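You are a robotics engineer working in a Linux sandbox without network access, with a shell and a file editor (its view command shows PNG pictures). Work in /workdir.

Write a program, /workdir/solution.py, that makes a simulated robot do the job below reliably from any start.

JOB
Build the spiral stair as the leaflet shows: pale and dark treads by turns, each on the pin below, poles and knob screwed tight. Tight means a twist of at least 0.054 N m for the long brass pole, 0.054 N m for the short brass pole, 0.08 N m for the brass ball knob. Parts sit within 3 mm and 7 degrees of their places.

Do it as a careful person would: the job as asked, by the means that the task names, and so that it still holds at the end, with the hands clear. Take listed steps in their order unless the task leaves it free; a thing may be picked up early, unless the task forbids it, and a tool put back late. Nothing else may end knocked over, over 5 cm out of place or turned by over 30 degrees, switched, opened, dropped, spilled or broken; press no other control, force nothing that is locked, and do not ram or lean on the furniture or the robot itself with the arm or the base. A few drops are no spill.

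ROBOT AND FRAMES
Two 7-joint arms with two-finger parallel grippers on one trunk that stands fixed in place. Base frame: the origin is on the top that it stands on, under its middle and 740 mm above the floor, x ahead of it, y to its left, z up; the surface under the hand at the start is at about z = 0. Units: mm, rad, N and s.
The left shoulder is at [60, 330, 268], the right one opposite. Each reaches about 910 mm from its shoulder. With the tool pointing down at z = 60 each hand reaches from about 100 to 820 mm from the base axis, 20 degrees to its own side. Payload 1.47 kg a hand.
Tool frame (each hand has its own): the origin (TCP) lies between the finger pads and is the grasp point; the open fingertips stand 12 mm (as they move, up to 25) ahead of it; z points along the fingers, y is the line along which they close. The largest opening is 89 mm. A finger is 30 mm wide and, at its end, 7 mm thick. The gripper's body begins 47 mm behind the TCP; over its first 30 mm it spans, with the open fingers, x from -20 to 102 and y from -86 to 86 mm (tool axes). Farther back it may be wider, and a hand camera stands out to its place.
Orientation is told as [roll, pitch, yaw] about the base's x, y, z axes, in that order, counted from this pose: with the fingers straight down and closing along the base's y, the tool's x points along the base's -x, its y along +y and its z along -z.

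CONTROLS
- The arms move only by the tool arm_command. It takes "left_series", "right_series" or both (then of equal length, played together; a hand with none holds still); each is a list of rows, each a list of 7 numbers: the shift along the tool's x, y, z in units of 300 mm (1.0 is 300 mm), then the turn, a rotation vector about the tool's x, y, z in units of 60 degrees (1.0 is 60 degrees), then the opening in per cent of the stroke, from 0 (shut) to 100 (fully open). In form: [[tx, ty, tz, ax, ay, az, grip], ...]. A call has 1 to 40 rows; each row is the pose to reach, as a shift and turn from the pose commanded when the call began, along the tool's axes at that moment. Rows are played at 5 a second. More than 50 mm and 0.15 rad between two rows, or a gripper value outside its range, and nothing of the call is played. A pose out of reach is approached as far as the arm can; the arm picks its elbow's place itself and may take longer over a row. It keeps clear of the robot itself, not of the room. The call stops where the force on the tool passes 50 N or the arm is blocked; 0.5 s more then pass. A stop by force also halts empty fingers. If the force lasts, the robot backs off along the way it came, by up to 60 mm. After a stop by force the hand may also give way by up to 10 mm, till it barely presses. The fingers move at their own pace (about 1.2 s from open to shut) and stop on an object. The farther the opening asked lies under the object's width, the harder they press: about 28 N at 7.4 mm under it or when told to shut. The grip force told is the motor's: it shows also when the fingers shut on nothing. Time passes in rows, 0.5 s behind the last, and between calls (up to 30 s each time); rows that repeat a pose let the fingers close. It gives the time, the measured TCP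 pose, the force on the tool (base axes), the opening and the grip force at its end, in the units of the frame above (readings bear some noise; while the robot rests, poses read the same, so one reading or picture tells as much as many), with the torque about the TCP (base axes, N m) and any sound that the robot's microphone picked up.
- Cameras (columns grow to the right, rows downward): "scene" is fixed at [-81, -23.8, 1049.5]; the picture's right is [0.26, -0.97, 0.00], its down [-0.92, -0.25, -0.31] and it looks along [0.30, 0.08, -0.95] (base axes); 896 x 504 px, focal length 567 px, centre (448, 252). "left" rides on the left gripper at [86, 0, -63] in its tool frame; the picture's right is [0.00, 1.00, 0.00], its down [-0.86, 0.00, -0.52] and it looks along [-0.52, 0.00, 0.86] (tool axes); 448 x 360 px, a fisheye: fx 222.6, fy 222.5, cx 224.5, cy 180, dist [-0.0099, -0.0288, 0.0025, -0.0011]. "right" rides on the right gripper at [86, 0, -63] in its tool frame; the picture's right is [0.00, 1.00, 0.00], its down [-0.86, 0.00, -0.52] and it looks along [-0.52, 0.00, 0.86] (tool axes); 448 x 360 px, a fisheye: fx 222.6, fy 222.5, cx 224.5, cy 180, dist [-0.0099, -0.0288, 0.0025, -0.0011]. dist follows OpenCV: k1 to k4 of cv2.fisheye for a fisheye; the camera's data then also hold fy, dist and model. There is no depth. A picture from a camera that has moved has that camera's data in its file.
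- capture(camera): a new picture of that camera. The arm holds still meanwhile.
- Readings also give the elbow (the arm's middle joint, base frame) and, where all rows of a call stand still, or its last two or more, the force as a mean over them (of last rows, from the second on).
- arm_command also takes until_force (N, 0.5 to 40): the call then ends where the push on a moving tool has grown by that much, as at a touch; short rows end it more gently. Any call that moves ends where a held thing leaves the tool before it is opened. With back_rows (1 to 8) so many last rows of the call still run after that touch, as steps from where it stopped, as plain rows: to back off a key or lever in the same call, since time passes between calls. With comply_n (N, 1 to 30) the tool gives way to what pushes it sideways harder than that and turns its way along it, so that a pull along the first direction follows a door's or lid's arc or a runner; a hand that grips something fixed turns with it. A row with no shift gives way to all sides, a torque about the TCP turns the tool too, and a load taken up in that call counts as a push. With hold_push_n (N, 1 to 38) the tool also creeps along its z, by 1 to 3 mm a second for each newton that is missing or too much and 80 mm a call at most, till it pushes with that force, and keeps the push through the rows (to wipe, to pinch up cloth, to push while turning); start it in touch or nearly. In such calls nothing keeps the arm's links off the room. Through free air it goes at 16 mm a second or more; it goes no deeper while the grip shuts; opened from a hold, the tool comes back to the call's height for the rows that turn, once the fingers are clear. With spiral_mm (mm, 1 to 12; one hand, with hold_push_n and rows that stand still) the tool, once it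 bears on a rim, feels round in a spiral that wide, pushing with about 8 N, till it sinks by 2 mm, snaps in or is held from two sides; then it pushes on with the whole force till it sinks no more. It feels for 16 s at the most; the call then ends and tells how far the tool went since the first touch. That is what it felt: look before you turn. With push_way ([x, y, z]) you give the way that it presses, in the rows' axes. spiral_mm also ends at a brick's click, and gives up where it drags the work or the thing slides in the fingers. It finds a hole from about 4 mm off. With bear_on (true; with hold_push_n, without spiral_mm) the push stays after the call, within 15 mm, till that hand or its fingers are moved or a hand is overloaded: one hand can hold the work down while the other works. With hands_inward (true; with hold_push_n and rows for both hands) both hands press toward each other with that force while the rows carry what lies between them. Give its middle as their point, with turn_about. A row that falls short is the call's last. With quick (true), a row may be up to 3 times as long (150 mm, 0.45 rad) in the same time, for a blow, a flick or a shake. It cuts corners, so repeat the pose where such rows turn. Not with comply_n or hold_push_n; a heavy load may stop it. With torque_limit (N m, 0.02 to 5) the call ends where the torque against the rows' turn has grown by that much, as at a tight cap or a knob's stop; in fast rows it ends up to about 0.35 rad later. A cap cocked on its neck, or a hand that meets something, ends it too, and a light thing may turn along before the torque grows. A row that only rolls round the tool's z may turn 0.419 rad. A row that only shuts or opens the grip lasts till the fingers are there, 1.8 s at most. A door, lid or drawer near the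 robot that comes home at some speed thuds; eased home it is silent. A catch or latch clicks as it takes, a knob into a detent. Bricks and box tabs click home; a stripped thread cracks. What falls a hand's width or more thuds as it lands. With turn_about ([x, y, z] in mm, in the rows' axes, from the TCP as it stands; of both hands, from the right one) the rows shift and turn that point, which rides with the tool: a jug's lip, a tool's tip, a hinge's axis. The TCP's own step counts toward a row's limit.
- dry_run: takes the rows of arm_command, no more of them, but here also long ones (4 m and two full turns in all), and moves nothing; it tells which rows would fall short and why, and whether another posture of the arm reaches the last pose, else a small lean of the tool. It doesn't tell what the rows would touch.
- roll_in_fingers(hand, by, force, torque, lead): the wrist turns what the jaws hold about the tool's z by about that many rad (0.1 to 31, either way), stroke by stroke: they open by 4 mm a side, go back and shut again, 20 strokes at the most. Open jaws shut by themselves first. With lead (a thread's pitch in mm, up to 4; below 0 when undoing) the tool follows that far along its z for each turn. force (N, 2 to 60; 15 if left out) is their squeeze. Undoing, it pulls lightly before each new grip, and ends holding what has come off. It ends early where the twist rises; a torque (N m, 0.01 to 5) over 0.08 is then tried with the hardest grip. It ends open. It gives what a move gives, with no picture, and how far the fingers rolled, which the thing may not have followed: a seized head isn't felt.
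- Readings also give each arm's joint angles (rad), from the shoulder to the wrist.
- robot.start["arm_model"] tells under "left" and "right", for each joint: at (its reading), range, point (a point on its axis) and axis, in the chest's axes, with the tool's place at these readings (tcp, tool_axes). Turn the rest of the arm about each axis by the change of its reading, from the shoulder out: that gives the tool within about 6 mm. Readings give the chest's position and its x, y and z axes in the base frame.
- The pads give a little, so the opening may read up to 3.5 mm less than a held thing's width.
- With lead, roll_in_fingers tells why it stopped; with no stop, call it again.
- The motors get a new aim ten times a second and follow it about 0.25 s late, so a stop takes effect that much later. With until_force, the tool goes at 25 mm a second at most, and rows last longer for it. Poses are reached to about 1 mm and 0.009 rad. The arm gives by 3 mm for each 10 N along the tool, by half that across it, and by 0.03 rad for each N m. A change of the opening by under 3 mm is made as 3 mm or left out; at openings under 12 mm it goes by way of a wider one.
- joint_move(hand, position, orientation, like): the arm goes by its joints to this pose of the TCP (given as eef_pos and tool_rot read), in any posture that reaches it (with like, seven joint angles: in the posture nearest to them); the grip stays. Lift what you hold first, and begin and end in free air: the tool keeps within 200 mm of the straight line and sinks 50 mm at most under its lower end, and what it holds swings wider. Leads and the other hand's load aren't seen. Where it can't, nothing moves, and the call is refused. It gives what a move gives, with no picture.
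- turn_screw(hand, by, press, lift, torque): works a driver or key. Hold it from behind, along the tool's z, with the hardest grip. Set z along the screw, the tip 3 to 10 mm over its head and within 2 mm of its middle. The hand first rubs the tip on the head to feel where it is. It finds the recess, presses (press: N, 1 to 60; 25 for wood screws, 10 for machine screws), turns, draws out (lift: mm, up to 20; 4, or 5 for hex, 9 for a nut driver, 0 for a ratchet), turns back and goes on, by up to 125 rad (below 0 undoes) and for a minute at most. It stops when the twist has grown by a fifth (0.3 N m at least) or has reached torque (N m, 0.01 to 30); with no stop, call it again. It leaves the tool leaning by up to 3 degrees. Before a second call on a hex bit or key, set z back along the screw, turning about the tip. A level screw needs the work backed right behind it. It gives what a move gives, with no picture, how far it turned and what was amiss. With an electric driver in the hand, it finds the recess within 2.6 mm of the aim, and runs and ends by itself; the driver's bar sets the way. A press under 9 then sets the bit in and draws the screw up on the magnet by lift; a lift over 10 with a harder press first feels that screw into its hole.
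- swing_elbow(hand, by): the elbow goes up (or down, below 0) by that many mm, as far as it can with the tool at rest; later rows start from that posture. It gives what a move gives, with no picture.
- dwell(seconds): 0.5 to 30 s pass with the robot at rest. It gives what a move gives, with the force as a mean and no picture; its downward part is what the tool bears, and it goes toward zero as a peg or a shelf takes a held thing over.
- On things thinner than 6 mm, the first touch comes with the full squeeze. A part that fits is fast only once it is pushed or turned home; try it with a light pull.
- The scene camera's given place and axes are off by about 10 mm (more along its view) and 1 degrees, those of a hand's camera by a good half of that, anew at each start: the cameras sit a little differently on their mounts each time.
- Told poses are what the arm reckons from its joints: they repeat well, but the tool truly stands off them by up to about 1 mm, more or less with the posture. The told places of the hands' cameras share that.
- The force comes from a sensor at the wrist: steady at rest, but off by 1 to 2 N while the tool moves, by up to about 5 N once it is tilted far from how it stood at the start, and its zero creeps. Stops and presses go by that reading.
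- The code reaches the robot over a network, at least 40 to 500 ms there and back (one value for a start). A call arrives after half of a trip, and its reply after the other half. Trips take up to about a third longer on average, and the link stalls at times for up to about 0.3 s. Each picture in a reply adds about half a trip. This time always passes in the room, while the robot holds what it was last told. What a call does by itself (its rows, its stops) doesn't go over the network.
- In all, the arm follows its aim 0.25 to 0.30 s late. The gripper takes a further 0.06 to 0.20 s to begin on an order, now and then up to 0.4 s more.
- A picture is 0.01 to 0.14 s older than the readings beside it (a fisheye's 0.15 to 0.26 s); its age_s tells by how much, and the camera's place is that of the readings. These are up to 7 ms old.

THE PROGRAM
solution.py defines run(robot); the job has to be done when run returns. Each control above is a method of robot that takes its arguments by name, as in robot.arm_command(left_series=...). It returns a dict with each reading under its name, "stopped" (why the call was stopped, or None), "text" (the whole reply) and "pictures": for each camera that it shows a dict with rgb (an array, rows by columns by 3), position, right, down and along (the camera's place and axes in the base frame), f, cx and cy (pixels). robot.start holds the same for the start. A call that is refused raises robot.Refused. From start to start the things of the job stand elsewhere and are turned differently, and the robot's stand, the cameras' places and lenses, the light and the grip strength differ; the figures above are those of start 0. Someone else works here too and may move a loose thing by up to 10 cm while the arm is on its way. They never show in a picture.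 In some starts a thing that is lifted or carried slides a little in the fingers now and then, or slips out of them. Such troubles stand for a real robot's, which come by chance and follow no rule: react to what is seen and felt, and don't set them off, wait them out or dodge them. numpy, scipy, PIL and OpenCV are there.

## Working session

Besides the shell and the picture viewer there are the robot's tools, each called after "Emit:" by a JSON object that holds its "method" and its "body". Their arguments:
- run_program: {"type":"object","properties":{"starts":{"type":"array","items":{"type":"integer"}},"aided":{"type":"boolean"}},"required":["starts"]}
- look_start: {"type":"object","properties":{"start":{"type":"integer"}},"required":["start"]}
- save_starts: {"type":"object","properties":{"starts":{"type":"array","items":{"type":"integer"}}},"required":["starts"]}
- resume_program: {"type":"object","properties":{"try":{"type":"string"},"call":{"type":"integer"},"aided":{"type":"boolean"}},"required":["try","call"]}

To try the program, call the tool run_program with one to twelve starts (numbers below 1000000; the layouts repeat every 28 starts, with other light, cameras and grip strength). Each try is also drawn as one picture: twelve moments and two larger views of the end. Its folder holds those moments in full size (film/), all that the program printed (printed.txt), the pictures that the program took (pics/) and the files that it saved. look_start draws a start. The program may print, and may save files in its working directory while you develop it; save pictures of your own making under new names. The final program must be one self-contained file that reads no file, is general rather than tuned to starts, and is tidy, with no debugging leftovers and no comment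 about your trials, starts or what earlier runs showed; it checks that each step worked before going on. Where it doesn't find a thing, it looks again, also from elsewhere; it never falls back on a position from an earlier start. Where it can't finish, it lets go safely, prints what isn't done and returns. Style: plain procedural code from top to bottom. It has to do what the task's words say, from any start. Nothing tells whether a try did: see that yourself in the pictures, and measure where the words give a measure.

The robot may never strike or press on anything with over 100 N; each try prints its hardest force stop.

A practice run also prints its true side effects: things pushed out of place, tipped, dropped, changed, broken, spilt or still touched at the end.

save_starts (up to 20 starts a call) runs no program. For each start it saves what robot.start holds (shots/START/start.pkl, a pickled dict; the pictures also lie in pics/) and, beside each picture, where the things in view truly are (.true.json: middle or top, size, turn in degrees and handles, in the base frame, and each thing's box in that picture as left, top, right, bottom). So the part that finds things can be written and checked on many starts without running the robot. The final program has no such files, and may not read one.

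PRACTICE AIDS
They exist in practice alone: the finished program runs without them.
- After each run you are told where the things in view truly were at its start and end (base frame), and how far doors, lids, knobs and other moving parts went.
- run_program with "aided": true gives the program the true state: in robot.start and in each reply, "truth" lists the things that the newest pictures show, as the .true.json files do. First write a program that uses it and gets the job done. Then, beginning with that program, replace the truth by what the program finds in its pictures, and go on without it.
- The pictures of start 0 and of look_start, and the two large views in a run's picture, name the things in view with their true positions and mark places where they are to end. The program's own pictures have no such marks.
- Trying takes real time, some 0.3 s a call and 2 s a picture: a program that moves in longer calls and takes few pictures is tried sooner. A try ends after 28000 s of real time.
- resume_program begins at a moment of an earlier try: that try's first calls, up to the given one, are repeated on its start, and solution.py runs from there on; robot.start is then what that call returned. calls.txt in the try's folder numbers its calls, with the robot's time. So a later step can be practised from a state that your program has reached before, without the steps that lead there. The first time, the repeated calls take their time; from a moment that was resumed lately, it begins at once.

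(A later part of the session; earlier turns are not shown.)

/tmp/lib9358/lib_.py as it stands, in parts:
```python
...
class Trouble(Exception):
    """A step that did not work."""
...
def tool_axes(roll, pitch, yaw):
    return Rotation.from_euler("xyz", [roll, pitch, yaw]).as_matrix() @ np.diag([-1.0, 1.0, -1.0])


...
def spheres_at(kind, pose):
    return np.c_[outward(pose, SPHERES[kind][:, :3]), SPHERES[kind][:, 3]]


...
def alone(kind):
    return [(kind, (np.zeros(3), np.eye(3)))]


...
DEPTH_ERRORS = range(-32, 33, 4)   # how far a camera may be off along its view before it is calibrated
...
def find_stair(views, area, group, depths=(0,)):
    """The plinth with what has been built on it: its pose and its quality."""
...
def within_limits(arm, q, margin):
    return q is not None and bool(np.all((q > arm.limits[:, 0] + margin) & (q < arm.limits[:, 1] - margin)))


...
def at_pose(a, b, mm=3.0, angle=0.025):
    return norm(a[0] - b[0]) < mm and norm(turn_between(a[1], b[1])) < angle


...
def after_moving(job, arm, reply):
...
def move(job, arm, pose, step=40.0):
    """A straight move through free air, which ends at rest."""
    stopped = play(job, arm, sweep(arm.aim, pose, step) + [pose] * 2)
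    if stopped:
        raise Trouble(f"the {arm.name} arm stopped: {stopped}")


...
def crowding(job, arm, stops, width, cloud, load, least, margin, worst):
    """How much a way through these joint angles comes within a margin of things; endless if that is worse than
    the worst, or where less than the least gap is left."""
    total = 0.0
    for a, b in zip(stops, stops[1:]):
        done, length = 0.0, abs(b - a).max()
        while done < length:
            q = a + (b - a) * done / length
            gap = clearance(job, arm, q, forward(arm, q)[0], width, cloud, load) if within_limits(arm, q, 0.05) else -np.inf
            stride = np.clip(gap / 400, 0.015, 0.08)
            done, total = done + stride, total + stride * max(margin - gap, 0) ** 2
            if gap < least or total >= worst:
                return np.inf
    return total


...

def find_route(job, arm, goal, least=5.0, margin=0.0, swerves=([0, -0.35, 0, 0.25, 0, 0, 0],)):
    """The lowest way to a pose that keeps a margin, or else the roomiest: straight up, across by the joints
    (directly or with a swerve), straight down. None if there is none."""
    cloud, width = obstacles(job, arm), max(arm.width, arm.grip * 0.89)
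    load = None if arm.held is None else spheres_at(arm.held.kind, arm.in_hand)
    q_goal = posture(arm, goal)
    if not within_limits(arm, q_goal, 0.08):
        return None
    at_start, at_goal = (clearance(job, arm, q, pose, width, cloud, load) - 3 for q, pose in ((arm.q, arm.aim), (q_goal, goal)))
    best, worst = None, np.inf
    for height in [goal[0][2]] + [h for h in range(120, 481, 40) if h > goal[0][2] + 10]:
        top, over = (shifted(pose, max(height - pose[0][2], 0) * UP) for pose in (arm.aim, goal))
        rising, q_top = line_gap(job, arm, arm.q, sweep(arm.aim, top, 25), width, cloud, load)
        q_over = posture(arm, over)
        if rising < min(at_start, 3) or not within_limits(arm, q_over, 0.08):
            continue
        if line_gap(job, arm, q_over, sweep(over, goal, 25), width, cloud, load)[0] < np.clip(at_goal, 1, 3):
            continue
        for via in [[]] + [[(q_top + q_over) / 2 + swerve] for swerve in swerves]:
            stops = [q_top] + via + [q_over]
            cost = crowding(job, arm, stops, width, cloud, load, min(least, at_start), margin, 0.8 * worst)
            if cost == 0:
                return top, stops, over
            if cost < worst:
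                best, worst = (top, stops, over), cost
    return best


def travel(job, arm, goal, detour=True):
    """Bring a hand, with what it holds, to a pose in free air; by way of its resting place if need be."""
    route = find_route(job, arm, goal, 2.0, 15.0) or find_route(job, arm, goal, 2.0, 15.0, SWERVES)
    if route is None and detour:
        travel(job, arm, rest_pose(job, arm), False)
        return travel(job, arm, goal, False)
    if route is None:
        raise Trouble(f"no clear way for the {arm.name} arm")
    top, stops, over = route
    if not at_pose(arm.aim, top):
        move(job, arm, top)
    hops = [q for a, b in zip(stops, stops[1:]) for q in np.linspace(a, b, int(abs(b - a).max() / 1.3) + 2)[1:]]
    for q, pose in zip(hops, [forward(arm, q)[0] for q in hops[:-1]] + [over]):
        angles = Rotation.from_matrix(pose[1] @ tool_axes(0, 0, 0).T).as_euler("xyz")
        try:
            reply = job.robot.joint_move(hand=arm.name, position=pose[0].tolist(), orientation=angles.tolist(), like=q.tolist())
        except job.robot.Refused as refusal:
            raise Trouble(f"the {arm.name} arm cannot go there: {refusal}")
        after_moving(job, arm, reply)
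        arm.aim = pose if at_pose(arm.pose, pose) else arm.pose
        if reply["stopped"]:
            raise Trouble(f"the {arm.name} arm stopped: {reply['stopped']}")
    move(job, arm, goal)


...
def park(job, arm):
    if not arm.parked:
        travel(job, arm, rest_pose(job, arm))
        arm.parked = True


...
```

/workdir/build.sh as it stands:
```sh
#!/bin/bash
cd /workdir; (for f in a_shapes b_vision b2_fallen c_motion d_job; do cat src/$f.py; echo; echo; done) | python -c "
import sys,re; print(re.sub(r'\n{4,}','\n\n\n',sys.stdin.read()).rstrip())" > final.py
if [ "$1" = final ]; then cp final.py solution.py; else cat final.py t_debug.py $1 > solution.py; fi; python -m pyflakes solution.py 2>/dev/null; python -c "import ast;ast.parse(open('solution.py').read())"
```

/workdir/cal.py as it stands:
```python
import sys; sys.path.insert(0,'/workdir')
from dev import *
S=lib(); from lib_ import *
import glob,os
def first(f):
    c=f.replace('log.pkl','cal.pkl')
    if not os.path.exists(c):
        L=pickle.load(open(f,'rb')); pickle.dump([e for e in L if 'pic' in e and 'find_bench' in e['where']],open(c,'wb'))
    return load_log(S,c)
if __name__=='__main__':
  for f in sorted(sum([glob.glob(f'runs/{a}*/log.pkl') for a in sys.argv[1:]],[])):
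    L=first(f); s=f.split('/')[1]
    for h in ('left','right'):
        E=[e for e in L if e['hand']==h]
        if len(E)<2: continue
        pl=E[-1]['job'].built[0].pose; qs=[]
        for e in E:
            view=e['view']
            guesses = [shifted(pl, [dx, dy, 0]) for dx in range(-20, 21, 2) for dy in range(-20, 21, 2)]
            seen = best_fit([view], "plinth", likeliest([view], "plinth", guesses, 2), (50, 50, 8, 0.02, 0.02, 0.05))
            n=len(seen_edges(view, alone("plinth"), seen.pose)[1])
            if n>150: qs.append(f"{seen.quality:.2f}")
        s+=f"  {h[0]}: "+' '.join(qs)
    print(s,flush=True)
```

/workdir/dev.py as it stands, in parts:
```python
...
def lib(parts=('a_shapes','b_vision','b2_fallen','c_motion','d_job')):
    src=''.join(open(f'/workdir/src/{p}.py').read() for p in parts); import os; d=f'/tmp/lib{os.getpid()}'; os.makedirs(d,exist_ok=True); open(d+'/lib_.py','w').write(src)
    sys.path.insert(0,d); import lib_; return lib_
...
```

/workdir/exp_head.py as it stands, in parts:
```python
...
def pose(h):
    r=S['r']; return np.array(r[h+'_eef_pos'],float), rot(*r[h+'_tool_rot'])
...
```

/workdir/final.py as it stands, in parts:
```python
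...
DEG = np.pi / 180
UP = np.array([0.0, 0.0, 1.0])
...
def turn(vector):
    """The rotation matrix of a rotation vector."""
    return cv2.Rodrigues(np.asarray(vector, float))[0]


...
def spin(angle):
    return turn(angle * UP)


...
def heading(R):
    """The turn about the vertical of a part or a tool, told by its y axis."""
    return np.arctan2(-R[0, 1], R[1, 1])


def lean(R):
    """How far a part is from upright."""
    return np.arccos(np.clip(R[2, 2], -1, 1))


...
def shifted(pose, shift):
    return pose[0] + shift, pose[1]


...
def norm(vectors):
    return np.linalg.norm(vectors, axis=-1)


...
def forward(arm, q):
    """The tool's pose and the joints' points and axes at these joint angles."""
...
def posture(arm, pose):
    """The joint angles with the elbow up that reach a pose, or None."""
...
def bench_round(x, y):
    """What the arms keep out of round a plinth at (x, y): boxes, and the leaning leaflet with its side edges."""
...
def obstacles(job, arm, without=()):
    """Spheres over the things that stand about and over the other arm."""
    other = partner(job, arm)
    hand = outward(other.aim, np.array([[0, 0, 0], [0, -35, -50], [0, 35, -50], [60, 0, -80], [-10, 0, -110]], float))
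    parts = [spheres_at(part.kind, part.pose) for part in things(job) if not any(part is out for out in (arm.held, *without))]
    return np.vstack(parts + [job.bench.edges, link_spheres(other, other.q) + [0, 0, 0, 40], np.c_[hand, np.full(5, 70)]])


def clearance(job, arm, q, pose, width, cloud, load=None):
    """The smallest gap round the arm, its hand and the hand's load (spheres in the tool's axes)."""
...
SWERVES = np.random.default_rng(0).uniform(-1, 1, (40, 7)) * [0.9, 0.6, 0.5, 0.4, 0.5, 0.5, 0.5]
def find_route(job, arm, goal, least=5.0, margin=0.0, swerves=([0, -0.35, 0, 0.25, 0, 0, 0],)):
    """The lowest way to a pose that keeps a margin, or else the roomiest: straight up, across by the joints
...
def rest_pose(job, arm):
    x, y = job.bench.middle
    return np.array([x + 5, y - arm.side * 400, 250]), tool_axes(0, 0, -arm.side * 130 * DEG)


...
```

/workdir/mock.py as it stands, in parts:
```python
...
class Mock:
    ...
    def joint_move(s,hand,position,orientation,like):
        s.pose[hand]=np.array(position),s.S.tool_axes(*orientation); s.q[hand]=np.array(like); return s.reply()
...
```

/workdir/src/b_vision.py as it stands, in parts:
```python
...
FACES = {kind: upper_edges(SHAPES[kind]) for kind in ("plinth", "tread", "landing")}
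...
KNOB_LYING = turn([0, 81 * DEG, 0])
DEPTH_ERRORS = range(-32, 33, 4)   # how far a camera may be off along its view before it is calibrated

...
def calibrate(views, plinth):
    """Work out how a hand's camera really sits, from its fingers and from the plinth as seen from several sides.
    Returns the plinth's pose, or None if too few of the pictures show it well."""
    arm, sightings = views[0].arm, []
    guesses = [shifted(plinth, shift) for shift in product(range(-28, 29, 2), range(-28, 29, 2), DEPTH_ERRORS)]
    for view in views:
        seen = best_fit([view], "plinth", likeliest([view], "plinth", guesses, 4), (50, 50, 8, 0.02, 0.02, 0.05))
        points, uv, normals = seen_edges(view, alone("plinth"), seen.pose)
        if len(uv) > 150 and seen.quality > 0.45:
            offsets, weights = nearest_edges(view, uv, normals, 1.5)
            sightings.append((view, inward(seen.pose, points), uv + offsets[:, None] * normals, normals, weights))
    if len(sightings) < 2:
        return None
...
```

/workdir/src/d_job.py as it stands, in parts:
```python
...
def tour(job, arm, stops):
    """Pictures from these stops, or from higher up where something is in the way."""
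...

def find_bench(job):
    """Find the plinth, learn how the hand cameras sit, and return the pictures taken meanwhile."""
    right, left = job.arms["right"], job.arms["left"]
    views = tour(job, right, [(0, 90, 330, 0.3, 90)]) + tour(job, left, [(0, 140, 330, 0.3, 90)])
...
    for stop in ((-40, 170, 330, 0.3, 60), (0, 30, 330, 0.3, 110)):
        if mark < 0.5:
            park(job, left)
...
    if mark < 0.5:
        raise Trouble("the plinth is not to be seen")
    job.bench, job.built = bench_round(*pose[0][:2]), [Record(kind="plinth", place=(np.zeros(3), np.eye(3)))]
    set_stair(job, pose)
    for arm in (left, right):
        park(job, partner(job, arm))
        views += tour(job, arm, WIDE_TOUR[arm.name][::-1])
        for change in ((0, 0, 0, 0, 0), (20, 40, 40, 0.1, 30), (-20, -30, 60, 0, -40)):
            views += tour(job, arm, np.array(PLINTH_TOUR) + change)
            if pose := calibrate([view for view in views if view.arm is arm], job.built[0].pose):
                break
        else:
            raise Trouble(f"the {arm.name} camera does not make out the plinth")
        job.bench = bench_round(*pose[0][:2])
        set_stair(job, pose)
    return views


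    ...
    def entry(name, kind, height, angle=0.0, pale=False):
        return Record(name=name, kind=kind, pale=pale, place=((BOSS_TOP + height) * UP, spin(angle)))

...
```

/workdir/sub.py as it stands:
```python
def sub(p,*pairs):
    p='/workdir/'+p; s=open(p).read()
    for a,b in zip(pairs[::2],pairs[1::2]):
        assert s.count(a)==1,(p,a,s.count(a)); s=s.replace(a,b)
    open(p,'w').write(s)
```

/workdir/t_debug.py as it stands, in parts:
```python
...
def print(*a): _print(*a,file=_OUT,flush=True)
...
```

```bash
cd /workdir; cat /tmp/cal2.txt | cut -c1-200 | head -60; cat > /tmp/s1.py <<'E'
import sys; sys.path.insert(0,'/workdir')
from dev import *
S=lib(); from lib_ import *
np.set_printoptions(suppress=True,linewidth=200,precision=2)
L=pickle.load(open('runs/036_start108/log.pkl','rb')); st=[e for e in L if e['n']<=339][-1]['state']; R=Record
job=R(built=[R(**p) for p in st['built']],loose=[R(**p) for p in st['loose']],fixtures=[R(**p) for p in st['fixtures']],bench=bench_round(*st['bench']),arms={h:R(**a) for h,a in st['arms'].items()},failed=[])
print(job.bench.middle)
for p in job.loose:
    if p.kind=='short pole': p.pose=(np.array([350,-270,16.]),spin(56*DEG)@turn([0,90*DEG,0]))
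for s in pickle.load(open('runs/037_start108/stuck.pkl','rb')):
    for h,a in job.arms.items(): a.q=s['q'][h]; a.aim=a.pose=s['pose'][h]; a.held=None
    arm=job.arms['left']; arm.width=40; arm.grip=45; cloud=obstacles(job,arm)
    goal=rest_pose(job,arm)
    print(arm.pose[0],heading(arm.pose[1])/DEG,arm.q,'gap',round(clearance(job,arm,arm.q,arm.aim,40,cloud),1),bool(find_route(job,arm,goal,2,15)),bool(find_route(job,arm,goal,2,15,SWERVES)))
print(arm.limits.T, posture(arm,goal))
E
python /tmp/s1.py
```

```text
031_start42  l [ 1.  -0.5 -2.3] [ 0.3  0.5 -0.6] p[325.  -79.3] r [-1.7  8.4  0.6] [-0.5  0.5  0.2] p[326.  -79.2]
       l[3. 7. 6.] r[-4.  5.  6.] first 0.78 [5. 5. 2.] 0.3 | 0.1mm 0.08deg | 0.1mm 0.04deg
       l[-6. -1. -8.] r[-6. -2.  0.] first 0.78 [-0. -0. -1.] 0.3 | 0.1mm 0.03deg | 0.1mm 0.04deg
031_start44  l [ 1.5 -9.2 -1.2] [-0.5  0.2 -0.1] p[326.  -79.6] r [ 2.5 -4.8 -0.3] [-0.5  0.2  0.2] p[323.9 -79.6]
       l[-13. -13.  -3.] r[13. -9. -6.] first 0.77 [-19. -20.  -6.] 0.3 | 0.3mm 0.10deg | 0.1mm 0.05deg
       l[ -4. -13.   3.] r[-1. -8. -2.] first 0.77 [-1. -8. -2.] -0.4 | 0.1mm 0.04deg | 0.1mm 0.03deg
031_start47  l [ 7.6  2.9 -0.1] [-0.2 -0.2  0.2] p[326.   19.5] r [ 6.   4.8 -8.6] [0.5 0.1 0.1] p[323.6  19.8]
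       l[5. 7. 5.] r[ 7. -9. 15.] first 0.42 [  8.   2. -26.] -179.8 | 0.2mm 0.07deg | 0.2mm 0.08deg
       l[  0.   2. -17.] r[  2.   6. -28.] first 0.77 [-11.   1. -34.] -0.7 | 0.2mm 0.07deg | 0.4mm 0.15deg
031_start48  l [-2.6 -0.9 13.6] [ 0.1  0.8 -0.2] p[324.3  20. ] r [-4.5 -1.2 16.5] [-1.   0.2  0.1] p[325.2  19.6]
       l[-6.  6.  4.] r[-1. -4. 13.] first 0.39 [-11.   4. -17.] 89.3 | 0.0mm 0.01deg | 0.2mm 0.08deg
       l[  7.   5. -11.] r[ 7.  2. -2.] first 0.83 [ 10.  -6. -15.] 0.8 | 0.1mm 0.07deg | 0.1mm 0.06deg
031_start49  l [-2.   0.4  0.1] [-0.4  0.8  0.2] p[324.9 -79.1] r [3.5 3.6 9.1] [-0.2  0.3 -0.5] p[325.3 -80.6]
       l[ -1.   0. -24.] r[-1.  5. 20.] first 0.82 [ 8.  7. 15.] -1.0 | 0.8mm 0.30deg BAD | 0.1mm 0.04deg
       l[ 13.  -1. -12.] r[  0.   0. -12.] first 0.82 [  6.  -7. -15.] 0.6 | 0.8mm 0.30deg BAD | 0.3mm 0.12deg
031_start50  l [-2.4  2.3 -2.6] [-0.3  0.8 -0.5] p[323.7 -80.4] r [ 0.2 -2.7 -2.2] [-0.   0.2  0.4] p[324.7 -80.4]
       l[ 12. -12. -28.] r[-10.   5. -14.] first 0.84 [ 13.   4. -18.] 0.3 | 0.6mm 0.26deg | 0.0mm 0.02deg
       l[-3.  2. -3.] r[  0.  -9. -18.] first 0.84 [  2. -22. -18.] -0.2 | 0.1mm 0.06deg | 0.1mm 0.03deg
031_start51  l [  3.1  -0.4 -16.4] [-1.  -0.3  0.1] p[325.6 -80. ] r [ 6.2  3.  -7.2] [-0.4  0.2 -0.1] p[324.9 -80.7]
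       l[ 4. -3. -4.] r[  7.  -5. -18.] first 0.73 [ -6.  -4. -19.] 0.9 | 0.6mm 0.25deg | 0.3mm 0.14deg
       l[ -9.   1. -28.] r[-5.  2. 12.] first 0.73 [-4.  1.  9.] -0.6 | 0.7mm 0.28deg | 0.3mm 0.14deg
031_start52  l [ 3.  -0.7 -1.1] [-0.1 -0.1 -0.6] p[325.9 -30.3] r [ 2.9 -1.6 11.2] [0.2 0.2 0.2] p[324.3 -28. ]
       l[-5. -1. -1.] r[-13.   7. -10.] first 0.81 [  6.  14. -11.] 1.2 | 0.2mm 0.09deg | 0.1mm 0.08deg
       l[  4.   1. -16.] r[ -6.   1. -26.] first 0.81 [  6.  -3. -27.] 1.4 | 0.2mm 0.08deg | 0.2mm 0.07deg
031_start53  l [1.1 5.5 1.4] [ 0.2  1.  -0.6] p[324.3 -79.8] r [-4.1  4.5  8.7] [-0.1  0.3  0.1] p[326.2 -79.8]
       l[  8. -13.   1.] r[ 4. -9. 28.] first 0.81 [  3. -10.  25.] 0.4 | 0.3mm 0.15deg | 0.3mm 0.14deg
       l[ -5.  -0. -21.] r[ 4. -5. -4.] first 0.81 [ 0. -3. -6.] -0.8 | 0.4mm 0.17deg | 0.0mm 0.02deg
031_start54  l [ 8.8 -2.2  0.3] [-0.  -0.4 -0. ] p[326.1 -30.6] r [3.1 5.4 2.2] [-0.   0.2 -0.2] p[324.1 -29.5]
       l[-4. -2. -6.] r[ -3.  -1. -11.] first 0.77 [  6.   2. -13.] 0.8 | 0.1mm 0.03deg | 0.3mm 0.13deg
       l[-9. -6.  6.] r[  3.   2. -24.] first 0.77 [  1.  -6. -28.] -0.5 | 0.3mm 0.13deg | 0.1mm 0.03deg
032_start28  l [-7.1  3.7 15.3] [-0.2  0.1 -0.6] p[325.9  18.8] r [-1.9  2.3 -2.8] [ 0.3 -0.5  0.1] p[324.7  21.7]
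       l[ 1. -1.  3.] r[-12.   5.  -6.] first 0.83 [ 13.   7. -12.] 0.0 | 0.3mm 0.13deg | 0.1mm 0.05deg
       l[ 2. -6. 11.] r[  4.  -2. -14.] first 0.82 [  6.  -4. -18.] -0.2 | 0.4mm 0.20deg | 0.3mm 0.09deg
032_start29  l [ -1.1  -5.8 -14.7] [-0.1  0.2 -0.1] p[ 325.1 -129.9] r [ 2.4 -0.7  5.4] [-0.6  0.6 -0.1] p[ 324.7 -130.3]
       l[  0. -11.   0.] r[ -5.   3. -28.] first 0.80 [  9. -16. -29.] -0.3 | 0.1mm 0.04deg | 0.1mm 0.05deg
       l[  7.  -0. -28.] r[ -2.   4. -15.] first 0.80 [  1.  -4. -19.] -0.5 | 0.1mm 0.05deg | 0.1mm 0.03deg
032_start30  l [ 3.4 -4.9 -2. ] [ 0.1  0.1 -0.3] p[325.8 -79.2] r [ 5.2  0.5 -2.6] [-0.2 -0.4 -0.3] p[324.2 -79.8]
       l[-11.  -2. -15.] r[  1.   2. -13.] first 0.82 [-12.  -5. -17.] -0.5 | 0.0mm 0.02deg | 0.3mm 0.13deg
       l[-5. -1. -8.] r[12.  0.  5.] first 0.82 [-13.  -5.   1.] 1.1 | 0.0mm 0.02deg | 0.2mm 0.09deg
032_start33  l [ 0.4 -4.4  9.1] [0.4 1.  0. ] p[ 324.8 -179.2] r [ 5.3  1.7 -2.3] [ 0.1  0.1 -0. ] p[ 326.  -179.5]
       l[-5. -6. -6.] r[-13.  11.  -1.] first 0.77 [20. 12. -8.] 0.2 | 0.4mm 0.18deg | 0.1mm 0.03deg
       l[ -2.  -8. -15.] r[9. 0. 8.] first 0.77 [-11.   7.   2.] 0.1 | 0.4mm 0.19deg | 0.2mm 0.06deg
[331.95 -31.63]
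[ 375.5 -232.4  118.6] -34.17575549521952 [ 0.97  1.19  0.15  0.48  0.    1.75 -2.69] gap -0.6 False False
[ 374.7 -231.2  131. ] -34.17575549521952 [ 0.98  1.24  0.13  0.35  0.01  1.84 -2.69] gap 0.8 False False
[ 373.9 -229.2  147.1] -34.199348913537094 [ 0.98  1.21  0.14  0.35  0.01  1.85 -2.69] gap 4.1 False False
[ 372.1 -227.   159.3] -34.199348913537094 [ 0.98  1.15  0.14  0.42  0.01  1.84 -2.69] gap 6.9 False False
[ 371.  -225.1  166.8] -34.199348913537094 [ 0.97  1.12  0.13  0.47  0.02  1.83 -2.69] gap 8.5 False False
[ 369.4 -222.6  178.7] -34.199348913537094 [ 0.98  1.15  0.13  0.37  0.02  1.9  -2.68] gap 10.2 False False
[ 368.9 -221.2  186.3] -34.199348913537094 [ 0.98  1.14  0.13  0.38  0.02  1.9  -2.68] gap 11.3 False False
[ 367.2 -219.7  194.4] -34.05690576853387 [ 0.98  1.12  0.13  0.38  0.02  1.91 -2.68] gap 11.8 False False
[ 366.4 -217.5  201.2] -34.05690576853387 [ 0.98  1.08  0.14  0.43  0.02  1.9  -2.68] gap 13.8 False False
[ 365.4 -215.7  208.9] -34.05712464786994 [ 0.98  1.1   0.14  0.37  0.01  1.94 -2.67] gap 16.0 False False
[ 363.8 -213.6  216.6] -34.05690576853387 [ 0.97  1.07  0.15  0.41  0.    1.94 -2.67] gap 18.0 False False
[[-3.05 -2.02 -3.05 -0.05 -3.05 -1.66 -3.05]
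 [ 3.05  2.06  3.05  3.16  3.05  3.11  3.05]] [-0.14 -0.69  0.    2.57  0.    1.26 -1.01]
```

```bash
cd /workdir; cat >> /tmp/s1.py <<'E'
s=pickle.load(open('runs/037_start108/stuck.pkl','rb'))[0]; pose=s['pose']['left']; print('lean',180-lean(pose[1])/DEG, pose[1][:,2])
import json; j=json.load(open('runs/035_start108/pics/501_left.json')); A=np.array([j['right'],j['down'],j['along']]).T
C=np.array([[0,1,0],[-.856,0,-.517],[-.517,0,.856]]).T; Rt=A@C.T; p=np.array(j['position'])-Rt@[86,0,-63]; print(p,Rt[:,2],heading(Rt)/DEG)
for z in (0,50,100,140): print(z,posture(arm,shifted((p,Rt),z*UP)))
for a in np.arange(.2,1.4,.1):
    q=s['q']['left'].copy(); q[3]=a; P=forward(arm,q)[1]; print(round(a,1),round(norm(P[5]-P[1]),1),end='; ')
E
python /tmp/s1.py | tail -8; grep -c BAD /tmp/cal2.txt; grep "BAD\|FAIL\|first 0.[0-5]" /tmp/cal2.txt; grep start105 /tmp/cal2.txt; cat mock2.py | head -80
```

```text
 [ 3.05  2.06  3.05  3.16  3.05  3.11  3.05]] [-0.14 -0.69  0.    2.57  0.    1.26 -1.01]
lean 17.706639275526868 [-0.25  0.17 -0.95]
[ 372.65 -231.39  125.72] [-0.12  0.08 -0.99] -34.20812142046234
0 [ 1.04  0.83  0.    1.1   0.06  1.35 -2.72]
50 [ 1.04  0.81  0.    0.99  0.06  1.48 -2.71]
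100 [ 1.04  0.84  0.    0.79  0.06  1.64 -2.7 ]
140 None
0.2 645.7; 0.3 648.1; 0.4 648.9; 0.5 648.1; 0.6 645.7; 0.7 641.7; 0.8 636.1; 0.9 628.9; 1.0 620.1; 1.1 609.8; 1.2 598.0; 1.3 584.8; 2
       l[5. 7. 5.] r[ 7. -9. 15.] first 0.42 [  8.   2. -26.] -179.8 | 0.2mm 0.07deg | 0.2mm 0.08deg
       l[-6.  6.  4.] r[-1. -4. 13.] first 0.39 [-11.   4. -17.] 89.3 | 0.0mm 0.01deg | 0.2mm 0.08deg
       l[ -1.   0. -24.] r[-1.  5. 20.] first 0.82 [ 8.  7. 15.] -1.0 | 0.8mm 0.30deg BAD | 0.1mm 0.04deg
       l[ 13.  -1. -12.] r[  0.   0. -12.] first 0.82 [  6.  -7. -15.] 0.6 | 0.8mm 0.30deg BAD | 0.3mm 0.12deg
import sys; import mockjob; from mockjob import *
ST=pickle.load(open('/workdir/states.pkl','rb')); old=mockjob.truth_parts
seed=int(sys.argv[1]); moves=int(os.environ.get('MOVES',0))
def settle(p,x0):
    """rest a flat step on mat / bench / edge"""
    R=spin(heading(p.pose[1])); pts=outward((p.pose[0]*[1,1,0],R),np.c_[SHAPES[p.kind][0].corners,np.zeros(len(SHAPES[p.kind][0].corners))]); c=pts.mean(0)
    for edge,sgn in ((x0-125,1),(x0+220,-1)):
        d=(pts[:,0]-edge)*sgn
        if (c[0]-edge)*sgn<0:
            if d.max()<0: p.pose=(p.pose[0]*[1,1,0],R); return
            a=np.arctan(10/max(-d.min(),25)); T=turn([0,-a*sgn,0]); piv=np.array([edge+sgn*d.min(),c[1],0]); p.pose=(piv+T@(p.pose[0]*[1,1,0]-piv),T@R); return
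    p.pose=(np.array([*p.pose[0][:2],10]),R)
for i in map(int,sys.argv[2:]):
    rng=np.random.default_rng(seed*100+i)
    def parts(m):
        out=[Record(**p) for p in ST[i]['loose']] if i in ST else old(m)
        for p in out:
            if 'pole' not in p.kind: p.pose=(p.pose[0]+rng.normal(0,[1,1,.5]),turn(rng.normal(0,[.01,.01,.02]))@p.pose[1])
        for k in rng.permutation(len(out))[:moves]:
            p=out[k]
            if 'pole' in p.kind: continue
            keep=p.pose; cloud=np.vstack([spheres_at(o.kind,o.pose) for o in out if o is not p]+[spheres_at('plinth',(np.array([*m.job.bench.middle,10]),np.eye(3)))])
            for _ in range(50):
                p.pose=(keep[0]+[*polar(rng.uniform(30,100),rng.uniform(0,360)),0],spin(rng.uniform(-.5,.5))@keep[1]); sp=spheres_at(p.kind,p.pose); x0,y0=m.job.bench.middle
                if sphere_gap(sp,cloud)>5 and sp[:,0].max()<x0+212 and sp[:,0].min()>125 and abs(sp[:,1]-y0).max()<400:
                    if p.kind in WEDGE: settle(p,x0)
                    elif sp[:,0].min()<x0-120: continue
                    break
            else: p.pose=keep
        return out
    mockjob.truth_parts=parts
    m=one(i)
    if m.job.steps:
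        j=m.job; print('   LEFT',j.bench.middle,[(p.kind,np.round(p.pose[0]).tolist(),round(heading(p.pose[1])/DEG),round(lean(p.pose[1])/DEG)) for p in j.loose]); j.robot=None; pickle.dump(j,open(f'/tmp/fail_{seed}_{i}.pkl','wb'))
```

```bash
cd /workdir; python - <<'E'
from sub import sub
sub('src/c_motion.py','''    total = 0.0
    for a, b in zip(stops, stops[1:]):
        done, length = 0.0, abs(b - a).max()
''','''    if not all(within_limits(arm, q, 0.05) for q in stops[1:]):
        return np.inf
    total = 0.0
    for a, b in zip(stops, stops[1:]):
        done, length = 0.0, abs(b - a).max()
''','''            gap = clearance(job, arm, q, forward(arm, q)[0], width, cloud, load) if within_limits(arm, q, 0.05) else -np.inf
''','''            gap = clearance(job, arm, q, forward(arm, q)[0], width, cloud, load)
''','''def find_route(job, arm, goal,''','''def bulk(job, arm):
    """What a way has to allow for: the hand's opening, the obstacles and the hand's load."""
    return max(arm.width, arm.grip * 0.89), obstacles(job, arm), arm.held and spheres_at(arm.held.kind, arm.in_hand)


def find_route(job, arm, goal,''','''    cloud, width = obstacles(job, arm), max(arm.width, arm.grip * 0.89)
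    load = None if arm.held is None else spheres_at(arm.held.kind, arm.in_hand)
    q_goal''','''    width, cloud, load = bulk(job, arm)
    q_goal''','''def travel(job, arm, goal, detour=True):
    """Bring a hand, with what it holds, to a pose in free air; by way of its resting place if need be."""
    route = find_route(job, arm, goal, 2.0, 15.0) or find_route(job, arm, goal, 2.0, 15.0, SWERVES)
    if route is None and detour:
''','''def hop(job, arm, q, pose):
    """Move by the joints to a pose, in the posture of these joint angles."""
    angles = Rotation.from_matrix(pose[1] @ tool_axes(0, 0, 0).T).as_euler("xyz")
    try:
        reply = job.robot.joint_move(hand=arm.name, position=pose[0].tolist(), orientation=angles.tolist(), like=q.tolist())
    except job.robot.Refused as refusal:
        raise Trouble(f"the {arm.name} arm cannot go there: {refusal}")
    after_moving(job, arm, reply)
    arm.aim = pose if at_pose(arm.pose, pose) else arm.pose
    if reply["stopped"]:
        raise Trouble(f"the {arm.name} arm stopped: {reply['stopped']}")


def draw_in(job, arm):
    """Lift an arm a little by its joints, the roomiest way: at the end of its reach it cannot go straight up."""
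    width, cloud, load = bulk(job, arm)
    least = min(clearance(job, arm, arm.q, arm.aim, width, cloud, load) - 3, 2)
    ends = np.clip(arm.q + [0, -0.3, 0, 0.3, 0, 0, 0] + 0.3 * SWERVES, arm.limits[:, 0] + 0.2, arm.limits[:, 1] - 0.2)
    costs = [crowding(job, arm, [arm.q, q], width, cloud, load, least, 40, np.inf) for q in ends]
    if min(costs) < np.inf:
        q = ends[np.argmin(costs)]
        hop(job, arm, q, forward(arm, q)[0])


def travel(job, arm, goal, detour=True):
    """Bring a hand, with what it holds, to a pose in free air; by way of its resting place if need be."""
    route = find_route(job, arm, goal, 2.0, 15.0) or find_route(job, arm, goal, 2.0, 15.0, SWERVES)
    if route is None and detour:
        if not find_route(job, arm, rest_pose(job, arm), 2.0, 0.0, SWERVES):
            draw_in(job, arm)
''','''        angles = Rotation.from_matrix(pose[1] @ tool_axes(0, 0, 0).T).as_euler("xyz")
        try:
            reply = job.robot.joint_move(hand=arm.name, position=pose[0].tolist(), orientation=angles.tolist(), like=q.tolist())
        except job.robot.Refused as refusal:
            raise Trouble(f"the {arm.name} arm cannot go there: {refusal}")
        after_moving(job, arm, reply)
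        arm.aim = pose if at_pose(arm.pose, pose) else arm.pose
        if reply["stopped"]:
            raise Trouble(f"the {arm.name} arm stopped: {reply['stopped']}")
    move(job, arm, goal)''','''        hop(job, arm, q, pose)
    move(job, arm, goal)''')
sub('src/d_job.py','''    pose, mark = find_stair(views, (150, 480, -300, 130), alone("plinth"), DEPTH_ERRORS)
    for stop in ((-40, 170, 330, 0.3, 60), (0, 30, 330, 0.3, 110)):
        if mark < 0.5:
            park(job, left)
            pose, mark = find_stair(tour(job, right, [stop]), (120, 520, -340, 170), alone("plinth"), DEPTH_ERRORS)
''','''    pose, mark = first_sight(views)
    for stop in ((-40, 170, 330, 0.3, 60), (0, 30, 330, 0.3, 110)):
        if mark < 0.5:
            park(job, left)
            pose, mark = first_sight(tour(job, right, [stop]))
''','''def find_bench(job):''','''def first_sight(views):
    """The plinth's pose and quality in the best of these pictures from cameras that are not calibrated yet."""
    return max([(None, 0.0)] + [find_stair([view], (120, 520, -340, 170), alone("plinth"), DEPTH_ERRORS) for view in views],
               key=lambda entry: entry[1])


def find_bench(job):''')
E
sed -i "s/pose,mark=find_stair(.*/pose,mark=first_sight([e['view'] for e in L[:2]])/" cal2.py
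cat /tmp/cal2.txt | grep -c first;  grep "BAD\|FAIL\|first 0.[0-5]" /tmp/cal2.txt; grep start105 /tmp/cal2.txt; pkill -f cal2.py; (python cal2.py 1 036 034 032 031 > /tmp/cal2.txt 2>&1 &)
cat > /tmp/s2.py <<'E'
exec(open('/tmp/s1.py').read().split('for s in pickle')[0])
import lib_
def hop(job,arm,q,pose): print('   hop',q,pose[0],round(clearance(job,arm,q,pose,40,obstacles(job,arm)))); arm.q=q; arm.aim=arm.pose=pose
lib_.hop=hop; lib_.move=lambda job,arm,pose,step=40: print('   move',pose[0])
for s in pickle.load(open('runs/037_start108/stuck.pkl','rb'))[::5]:
    for h,a in job.arms.items(): a.q=s['q'][h]; a.aim=a.pose=s['pose'][h]; a.held=None
    arm=job.arms['left']; arm.width=40; arm.grip=45; t=time.time()
    print(arm.pose[0]); travel(job,arm,rest_pose(job,arm)); print(time.time()-t)
E
python /tmp/s2.py
```

```text
32
       l[5. 7. 5.] r[ 7. -9. 15.] first 0.42 [  8.   2. -26.] -179.8 | 0.2mm 0.07deg | 0.2mm 0.08deg
       l[-6.  6.  4.] r[-1. -4. 13.] first 0.39 [-11.   4. -17.] 89.3 | 0.0mm 0.01deg | 0.2mm 0.08deg
       l[ -1.   0. -24.] r[-1.  5. 20.] first 0.82 [ 8.  7. 15.] -1.0 | 0.8mm 0.30deg BAD | 0.1mm 0.04deg
       l[ 13.  -1. -12.] r[  0.   0. -12.] first 0.82 [  6.  -7. -15.] 0.6 | 0.8mm 0.30deg BAD | 0.3mm 0.12deg
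       l[  5.   8. -12.] r[  6. -10.   8.] first 0.47 [ -21. -175.  -38.] -1.2 FAIL FAIL
[331.95 -31.63]
[ 375.5 -232.4  118.6]
   hop [ 0.78  0.95  0.21  0.71 -0.03  1.88 -2.67] [ 424.12 -139.59  195.69] 53Traceback (most recent call last):
  File "/tmp/s2.py", line 8, in <module>
    print(arm.pose[0]); travel(job,arm,rest_pose(job,arm)); print(time.time()-t)
                        ~~~~~~^^^^^^^^^^^^^^^^^^^^^^^^^^^^
  File "/tmp/lib9581/lib_.py", line 1025, in travel
    travel(job, arm, rest_pose(job, arm), False)
    ~~~~~~^^^^^^^^^^^^^^^^^^^^^^^^^^^^^^^^^^^^^^
  File "/tmp/lib9581/lib_.py", line 1028, in travel
    raise Trouble(f"no clear way for the {arm.name} arm")
lib_.Trouble: no clear way for the left arm
```

```bash
cd /workdir; python - <<'E'
from sub import sub
sub('src/c_motion.py','''        if not find_route(job, arm, rest_pose(job, arm), 2.0, 0.0, SWERVES):
            draw_in(job, arm)
''','''        for _ in range(3):
            if find_route(job, arm, rest_pose(job, arm), 2.0, 0.0, SWERVES):
                break
            draw_in(job, arm)
''','[0, -0.3, 0, 0.3, 0, 0, 0] + 0.3 * SWERVES','[0, -0.4, 0, 0.45, 0, 0, 0] + 0.3 * SWERVES')
E
python /tmp/s2.py; cat /tmp/cal2.txt | grep -c first;  grep "BAD\|FAIL\|first 0.[0-5]" /tmp/cal2.txt; cat mockall2.sh; cat mockjob.py | head -90
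```

```text
[331.95 -31.63]
[ 375.5 -232.4  118.6]
   hop [ 0.78  0.85  0.21  0.86 -0.03  1.88 -2.67] [ 403.19 -124.04  205.67] 27
   move [ 403.19 -124.04  250.  ]
   hop [ 0.75  0.18  0.54  1.82 -0.51  2.03 -2.3 ] [273.39  61.35 287.85] 71
   hop [-0.14 -0.69  0.    2.57  0.    1.26 -1.01] [336.95 368.37 250.  ] 130
   move [336.95 368.37 250.  ]
   hop [-0.14 -0.69  0.    2.57  0.    1.26 -1.01] [336.95 368.37 250.  ] 130
   move [336.95 368.37 250.  ]
0.8921103477478027
[ 369.4 -222.6  178.7]
   hop [ 0.79  0.81  0.2   0.74 -0.01  2.02 -2.66] [ 397.45 -112.43  263.96] 42
   hop [ 0.74  0.11  0.53  1.91 -0.5   2.   -2.3 ] [268.13  80.97 283.7 ] 72
   hop [-0.14 -0.69  0.    2.57  0.    1.26 -1.01] [336.95 368.37 250.  ] 130
   move [336.95 368.37 250.  ]
   hop [-0.14 -0.69  0.    2.57  0.    1.26 -1.01] [336.95 368.37 250.  ] 130
   move [336.95 368.37 250.  ]
0.7609248161315918
[ 363.8 -213.6  216.6]
   hop [ 0.71  0.77  0.3   0.88 -0.05  1.84 -2.62] [ 414.05 -124.3   246.27] 46
   move [ 414.05 -124.3   250.  ]
   hop [ 0.7   0.09  0.58  1.97 -0.52  1.92 -2.28] [269.96  77.99 268.41] 62
   hop [-0.14 -0.69  0.    2.57  0.    1.26 -1.01] [336.95 368.37 250.  ] 130
   move [336.95 368.37 250.  ]
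   hop [-0.14 -0.69  0.    2.57  0.    1.26 -1.01] [336.95 368.37 250.  ] 130
   move [336.95 368.37 250.  ]
1.0897722244262695
0
cd /workdir; (python mock2.py $1 $(seq 0 2 27) > /tmp/m0_$1.txt 2>&1 & python mock2.py $1 $(seq 1 2 27) > /tmp/m1_$1.txt 2>&1; wait); cat /tmp/m0_$1.txt /tmp/m1_$1.txt | cut -c1-${2:-230}
import sys,os; os.environ['OMP_NUM_THREADS']='1'; sys.path.insert(0,'/workdir')
from dev import *
import mock
S=lib(); from lib_ import *
class M(mock.Mock):
    def reply(s):
        r=super().reply()
        for h in s.q:
            if s.w[h]==0: r[h+'_gripper_width']=s.span
        return r
    def roll_in_fingers(s,hand,**k):
        s.w[hand]=20; r=s.reply(); r['stopped']='torque asked'; r['fingers rolled']=30; return r
def truth_parts(m):
    out=[]
    for t in m.T:
        n=t['name']; c=np.array(t['centre'],float)
        if 'tread' in n or 'landing' in n:
            R=spin(t['yaw']*DEG); k='tread' if 'tread' in n else 'landing'
            p=c-R@([28,15.4,32.] if k=='tread' else [28,27.5,35]); p[2]=np.clip(p[2],0,10)
            out.append(Record(kind=k,pose=(p,R),pale='pale' in n,seen=True))
        elif 'pole' in n: out.append(Record(kind=n.replace(' brass',''),pose=(np.array([*c[:2],10]),np.eye(3))))
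        elif 'knob' in n:
            R=spin(np.random.default_rng(int(abs(c[0]))+int(os.environ.get('KS',0))).uniform(0,7))@KNOB_LYING if t['tilt']>40 else np.eye(3); out.append(Record(kind='knob',pose=(c-15.5*R[:,2],R)))
    return out
KY=0
def one(i,verbose=False):
    m=M(S,i); pl=[t for t in m.T if 'plinth' in t['name']][0]['centre']; pose=(np.array([*pl[:2],10.]),np.eye(3)); log=[]
    def look(job,arm): m.job=job; return Record(arm=arm,tool=arm.pose)
    S.look=look; S.find_stair=lambda *a:(pose,1); S.calibrate=lambda v,p:p; S.fit=lambda v,g,p,*a,**k:p; S.quality=lambda *a:1; S.likeliest=lambda v,k,p,c:[]
    def ts(job,v,sp=()):
        if not job.loose:
            job.loose=truth_parts(m); f=[p.pose[0] for p in job.loose if 'pole' in p.kind]
            job.fixtures=[Record(kind='holder',pose=((f[0]+f[1])/2,np.eye(3)))]
            if len(job.loose)!=15: log.append(f'only{len(job.loose)}')
        return True
    S.take_stock=ts
    def ch(job,step):
        t=time.time(); r=choose(job,step); t=time.time()-t
        d=lambda g:wrap(heading(g.pose[1])-WEDGE[step.kind]+np.pi)/DEG if step.kind in WEDGE else 180-lean(g.pose[1])/DEG
        log.append('>'.join(w.arm.name[0]+('B' if w.grip.width<5 else '')+f'{d(w.grip):.0f}'.replace('-0','0') for w in r[1])+(f'({t:.0f}s)' if t>3 else '')); return r
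    def pu(job,arm,part,grip): m.span=grip.width; return pick_up(job,arm,part,grip)
    S.pick_up=pu
    S.choose=ch; S.print=lambda *a:(None if a[-1]=='is on' or str(a[0]).endswith(': x') else log.append('!'+str(a[0])[:60]))
    S.survey=lambda *a:(_ for _ in ()).throw(Trouble('x'))
    t=time.time()
    try: S.run(m)
    except Trouble as e: log.append('FAIL '+str(e))
    print(i,f'{time.time()-t:.0f}s',m.calls,' '.join(log),flush=True); return m
if __name__=='__main__':
    for i in map(int,sys.argv[1:]): one(i)
```

```bash
cd /workdir; cat /tmp/cal2.txt | head; pgrep -fa cal2 | head -3; uptime; export OMP_NUM_THREADS=1; (timeout 560 python cal2.py 1 036 034 > /tmp/cal2a.txt 2>&1 & timeout 560 python cal2.py 1 031 032 > /tmp/cal2b.txt 2>&1; wait); cat /tmp/cal2?.txt | grep -c first;  grep "BAD\|FAIL\|first 0.[0-6]\|Error" /tmp/cal2?.txt; grep -h start10 /tmp/cal2?.txt
```

```text
031_start42  l [ 1.  -0.5 -2.3] [ 0.3  0.5 -0.6] p[325.  -79.3] r [-1.7  8.4  0.6] [-0.5  0.5  0.2] p[326.  -79.2]
 22:47:27 up  9:37,  0 users,  load average: 1.25, 1.09, 0.74
24
/tmp/cal2b.txt:       l[ -1.   0. -24.] r[-1.  5. 20.] first 0.82 [ 8.  7. 15.] -0.9 | 0.8mm 0.30deg BAD | 0.1mm 0.04deg
/tmp/cal2b.txt:       l[ 13.  -1. -12.] r[  0.   0. -12.] first 0.82 [  6.  -7. -15.] 0.6 | 0.8mm 0.30deg BAD | 0.2mm 0.11deg
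```

```bash
cd /workdir; pkill -f "python3.13 cal2"; export OMP_NUM_THREADS=1; cat > /tmp/c3.py <<'E'
import sys; sys.path.insert(0,'/workdir')
from cal import *
t=time.time(); L=first('runs/036_start105/log.pkl'); print('load',time.time()-t); pl=L[-1]['job'].built[0].pose
t=time.time(); print(first_sight([e['view'] for e in L[:2]])); print(time.time()-t)
arm=Record(name='left',mount=np.zeros(6)); V=[e['view'] for e in L if e['hand']=='left']
for v in V: v.arm=arm
t=time.time(); print(calibrate(V,pl)[0],arm.mount); print(time.time()-t, len(FACES['plinth'][0]))
E
python /tmp/c3.py
```

```text
load 0.1508324146270752
((array([322.28229792, -84.17636695,  -1.19385847]), array([[ 0.99998887,  0.00404243,  0.00243385],
       [-0.00405647,  0.99997501,  0.00579011],
       [-0.00241039, -0.00579991,  0.99998028]])), np.float64(0.8211409551650254))
4.419259309768677
[324.8021713  -78.63016745  10.        ] [ 6.34130460e-01 -1.02066267e-01  1.54108323e+01  3.86072957e-03
  5.97000348e-03 -5.24397016e-03]
7.669515371322632 233
```

```bash
cd /workdir; python - <<'E'
from sub import sub
sub('src/b_vision.py','product(range(-28, 29, 2), range(-28, 29, 2), DEPTH_ERRORS)','product(range(-27, 28, 3), range(-27, 28, 3), DEPTH_ERRORS)','range(-32, 33, 4)','range(-30, 31, 6)')
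E
export OMP_NUM_THREADS=1; python /tmp/c3.py; (timeout 540 python cal2.py 2 036 034 > /tmp/cal2a.txt 2>&1 & timeout 540 python cal2.py 2 031 032 > /tmp/cal2b.txt 2>&1; wait); cat /tmp/cal2?.txt | grep -c first;  grep "BAD\|FAIL\|first 0.[0-6]\|Error" /tmp/cal2?.txt; grep -h start10 /tmp/cal2?.txt
```

```text
load 0.1524980068206787
((array([322.29145081, -84.16561221,  -1.08941976]), array([[ 0.99998877,  0.00404357,  0.00247299],
       [-0.00405769,  0.99997533,  0.00573296],
       [-0.00244975, -0.00574293,  0.99998051]])), np.float64(0.8216788946881269))
3.9290664196014404
[324.82133107 -78.58414584  10.        ] [ 6.51167383e-01  8.10475389e-02  1.53214036e+01  4.82237353e-03
  5.71139817e-03 -5.24705094e-03]
2.419934034347534 233
70
/tmp/cal2b.txt:       l[ 11.   2. -28.] r[ 1.  1. -4.] first 0.82 [-1. -4. -8.] 0.0 | 0.6mm 0.33deg BAD | 0.1mm 0.03deg
036_start105  l [ 0.7  0.1 15.3] [ 0.3  0.3 -0.3] p[324.8 -78.6]
036_start108  l [-2.8  7.  16.2] [-0.1  0.   0.3] p[325.6 -30.9] r [-8.5 -0.4  1.2] [0.8 0.  0.7] p[324.9 -28.5]
```

```bash
cd /workdir; MOVES=4 timeout 570 bash mockall2.sh 21 150 | grep -c . ; grep -h "FAIL\|LEFT\|Error\|!" /tmp/m?_21.txt | cut -c1-250; ./build.sh
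```

```text
29
18 24s 453 l0 r0 l45 l15 r-30 l0 r30 r0 l0 l0>r-15(4s) l-140>l15 l30 r-20>r0 r0 !knob: no hand has room to take it !Stopping: too many tries at the knob went wrong. Not done: k
   LEFT [325.  20.] [('knob', [414.0, 389.0, 19.0], 140, 82)]
```

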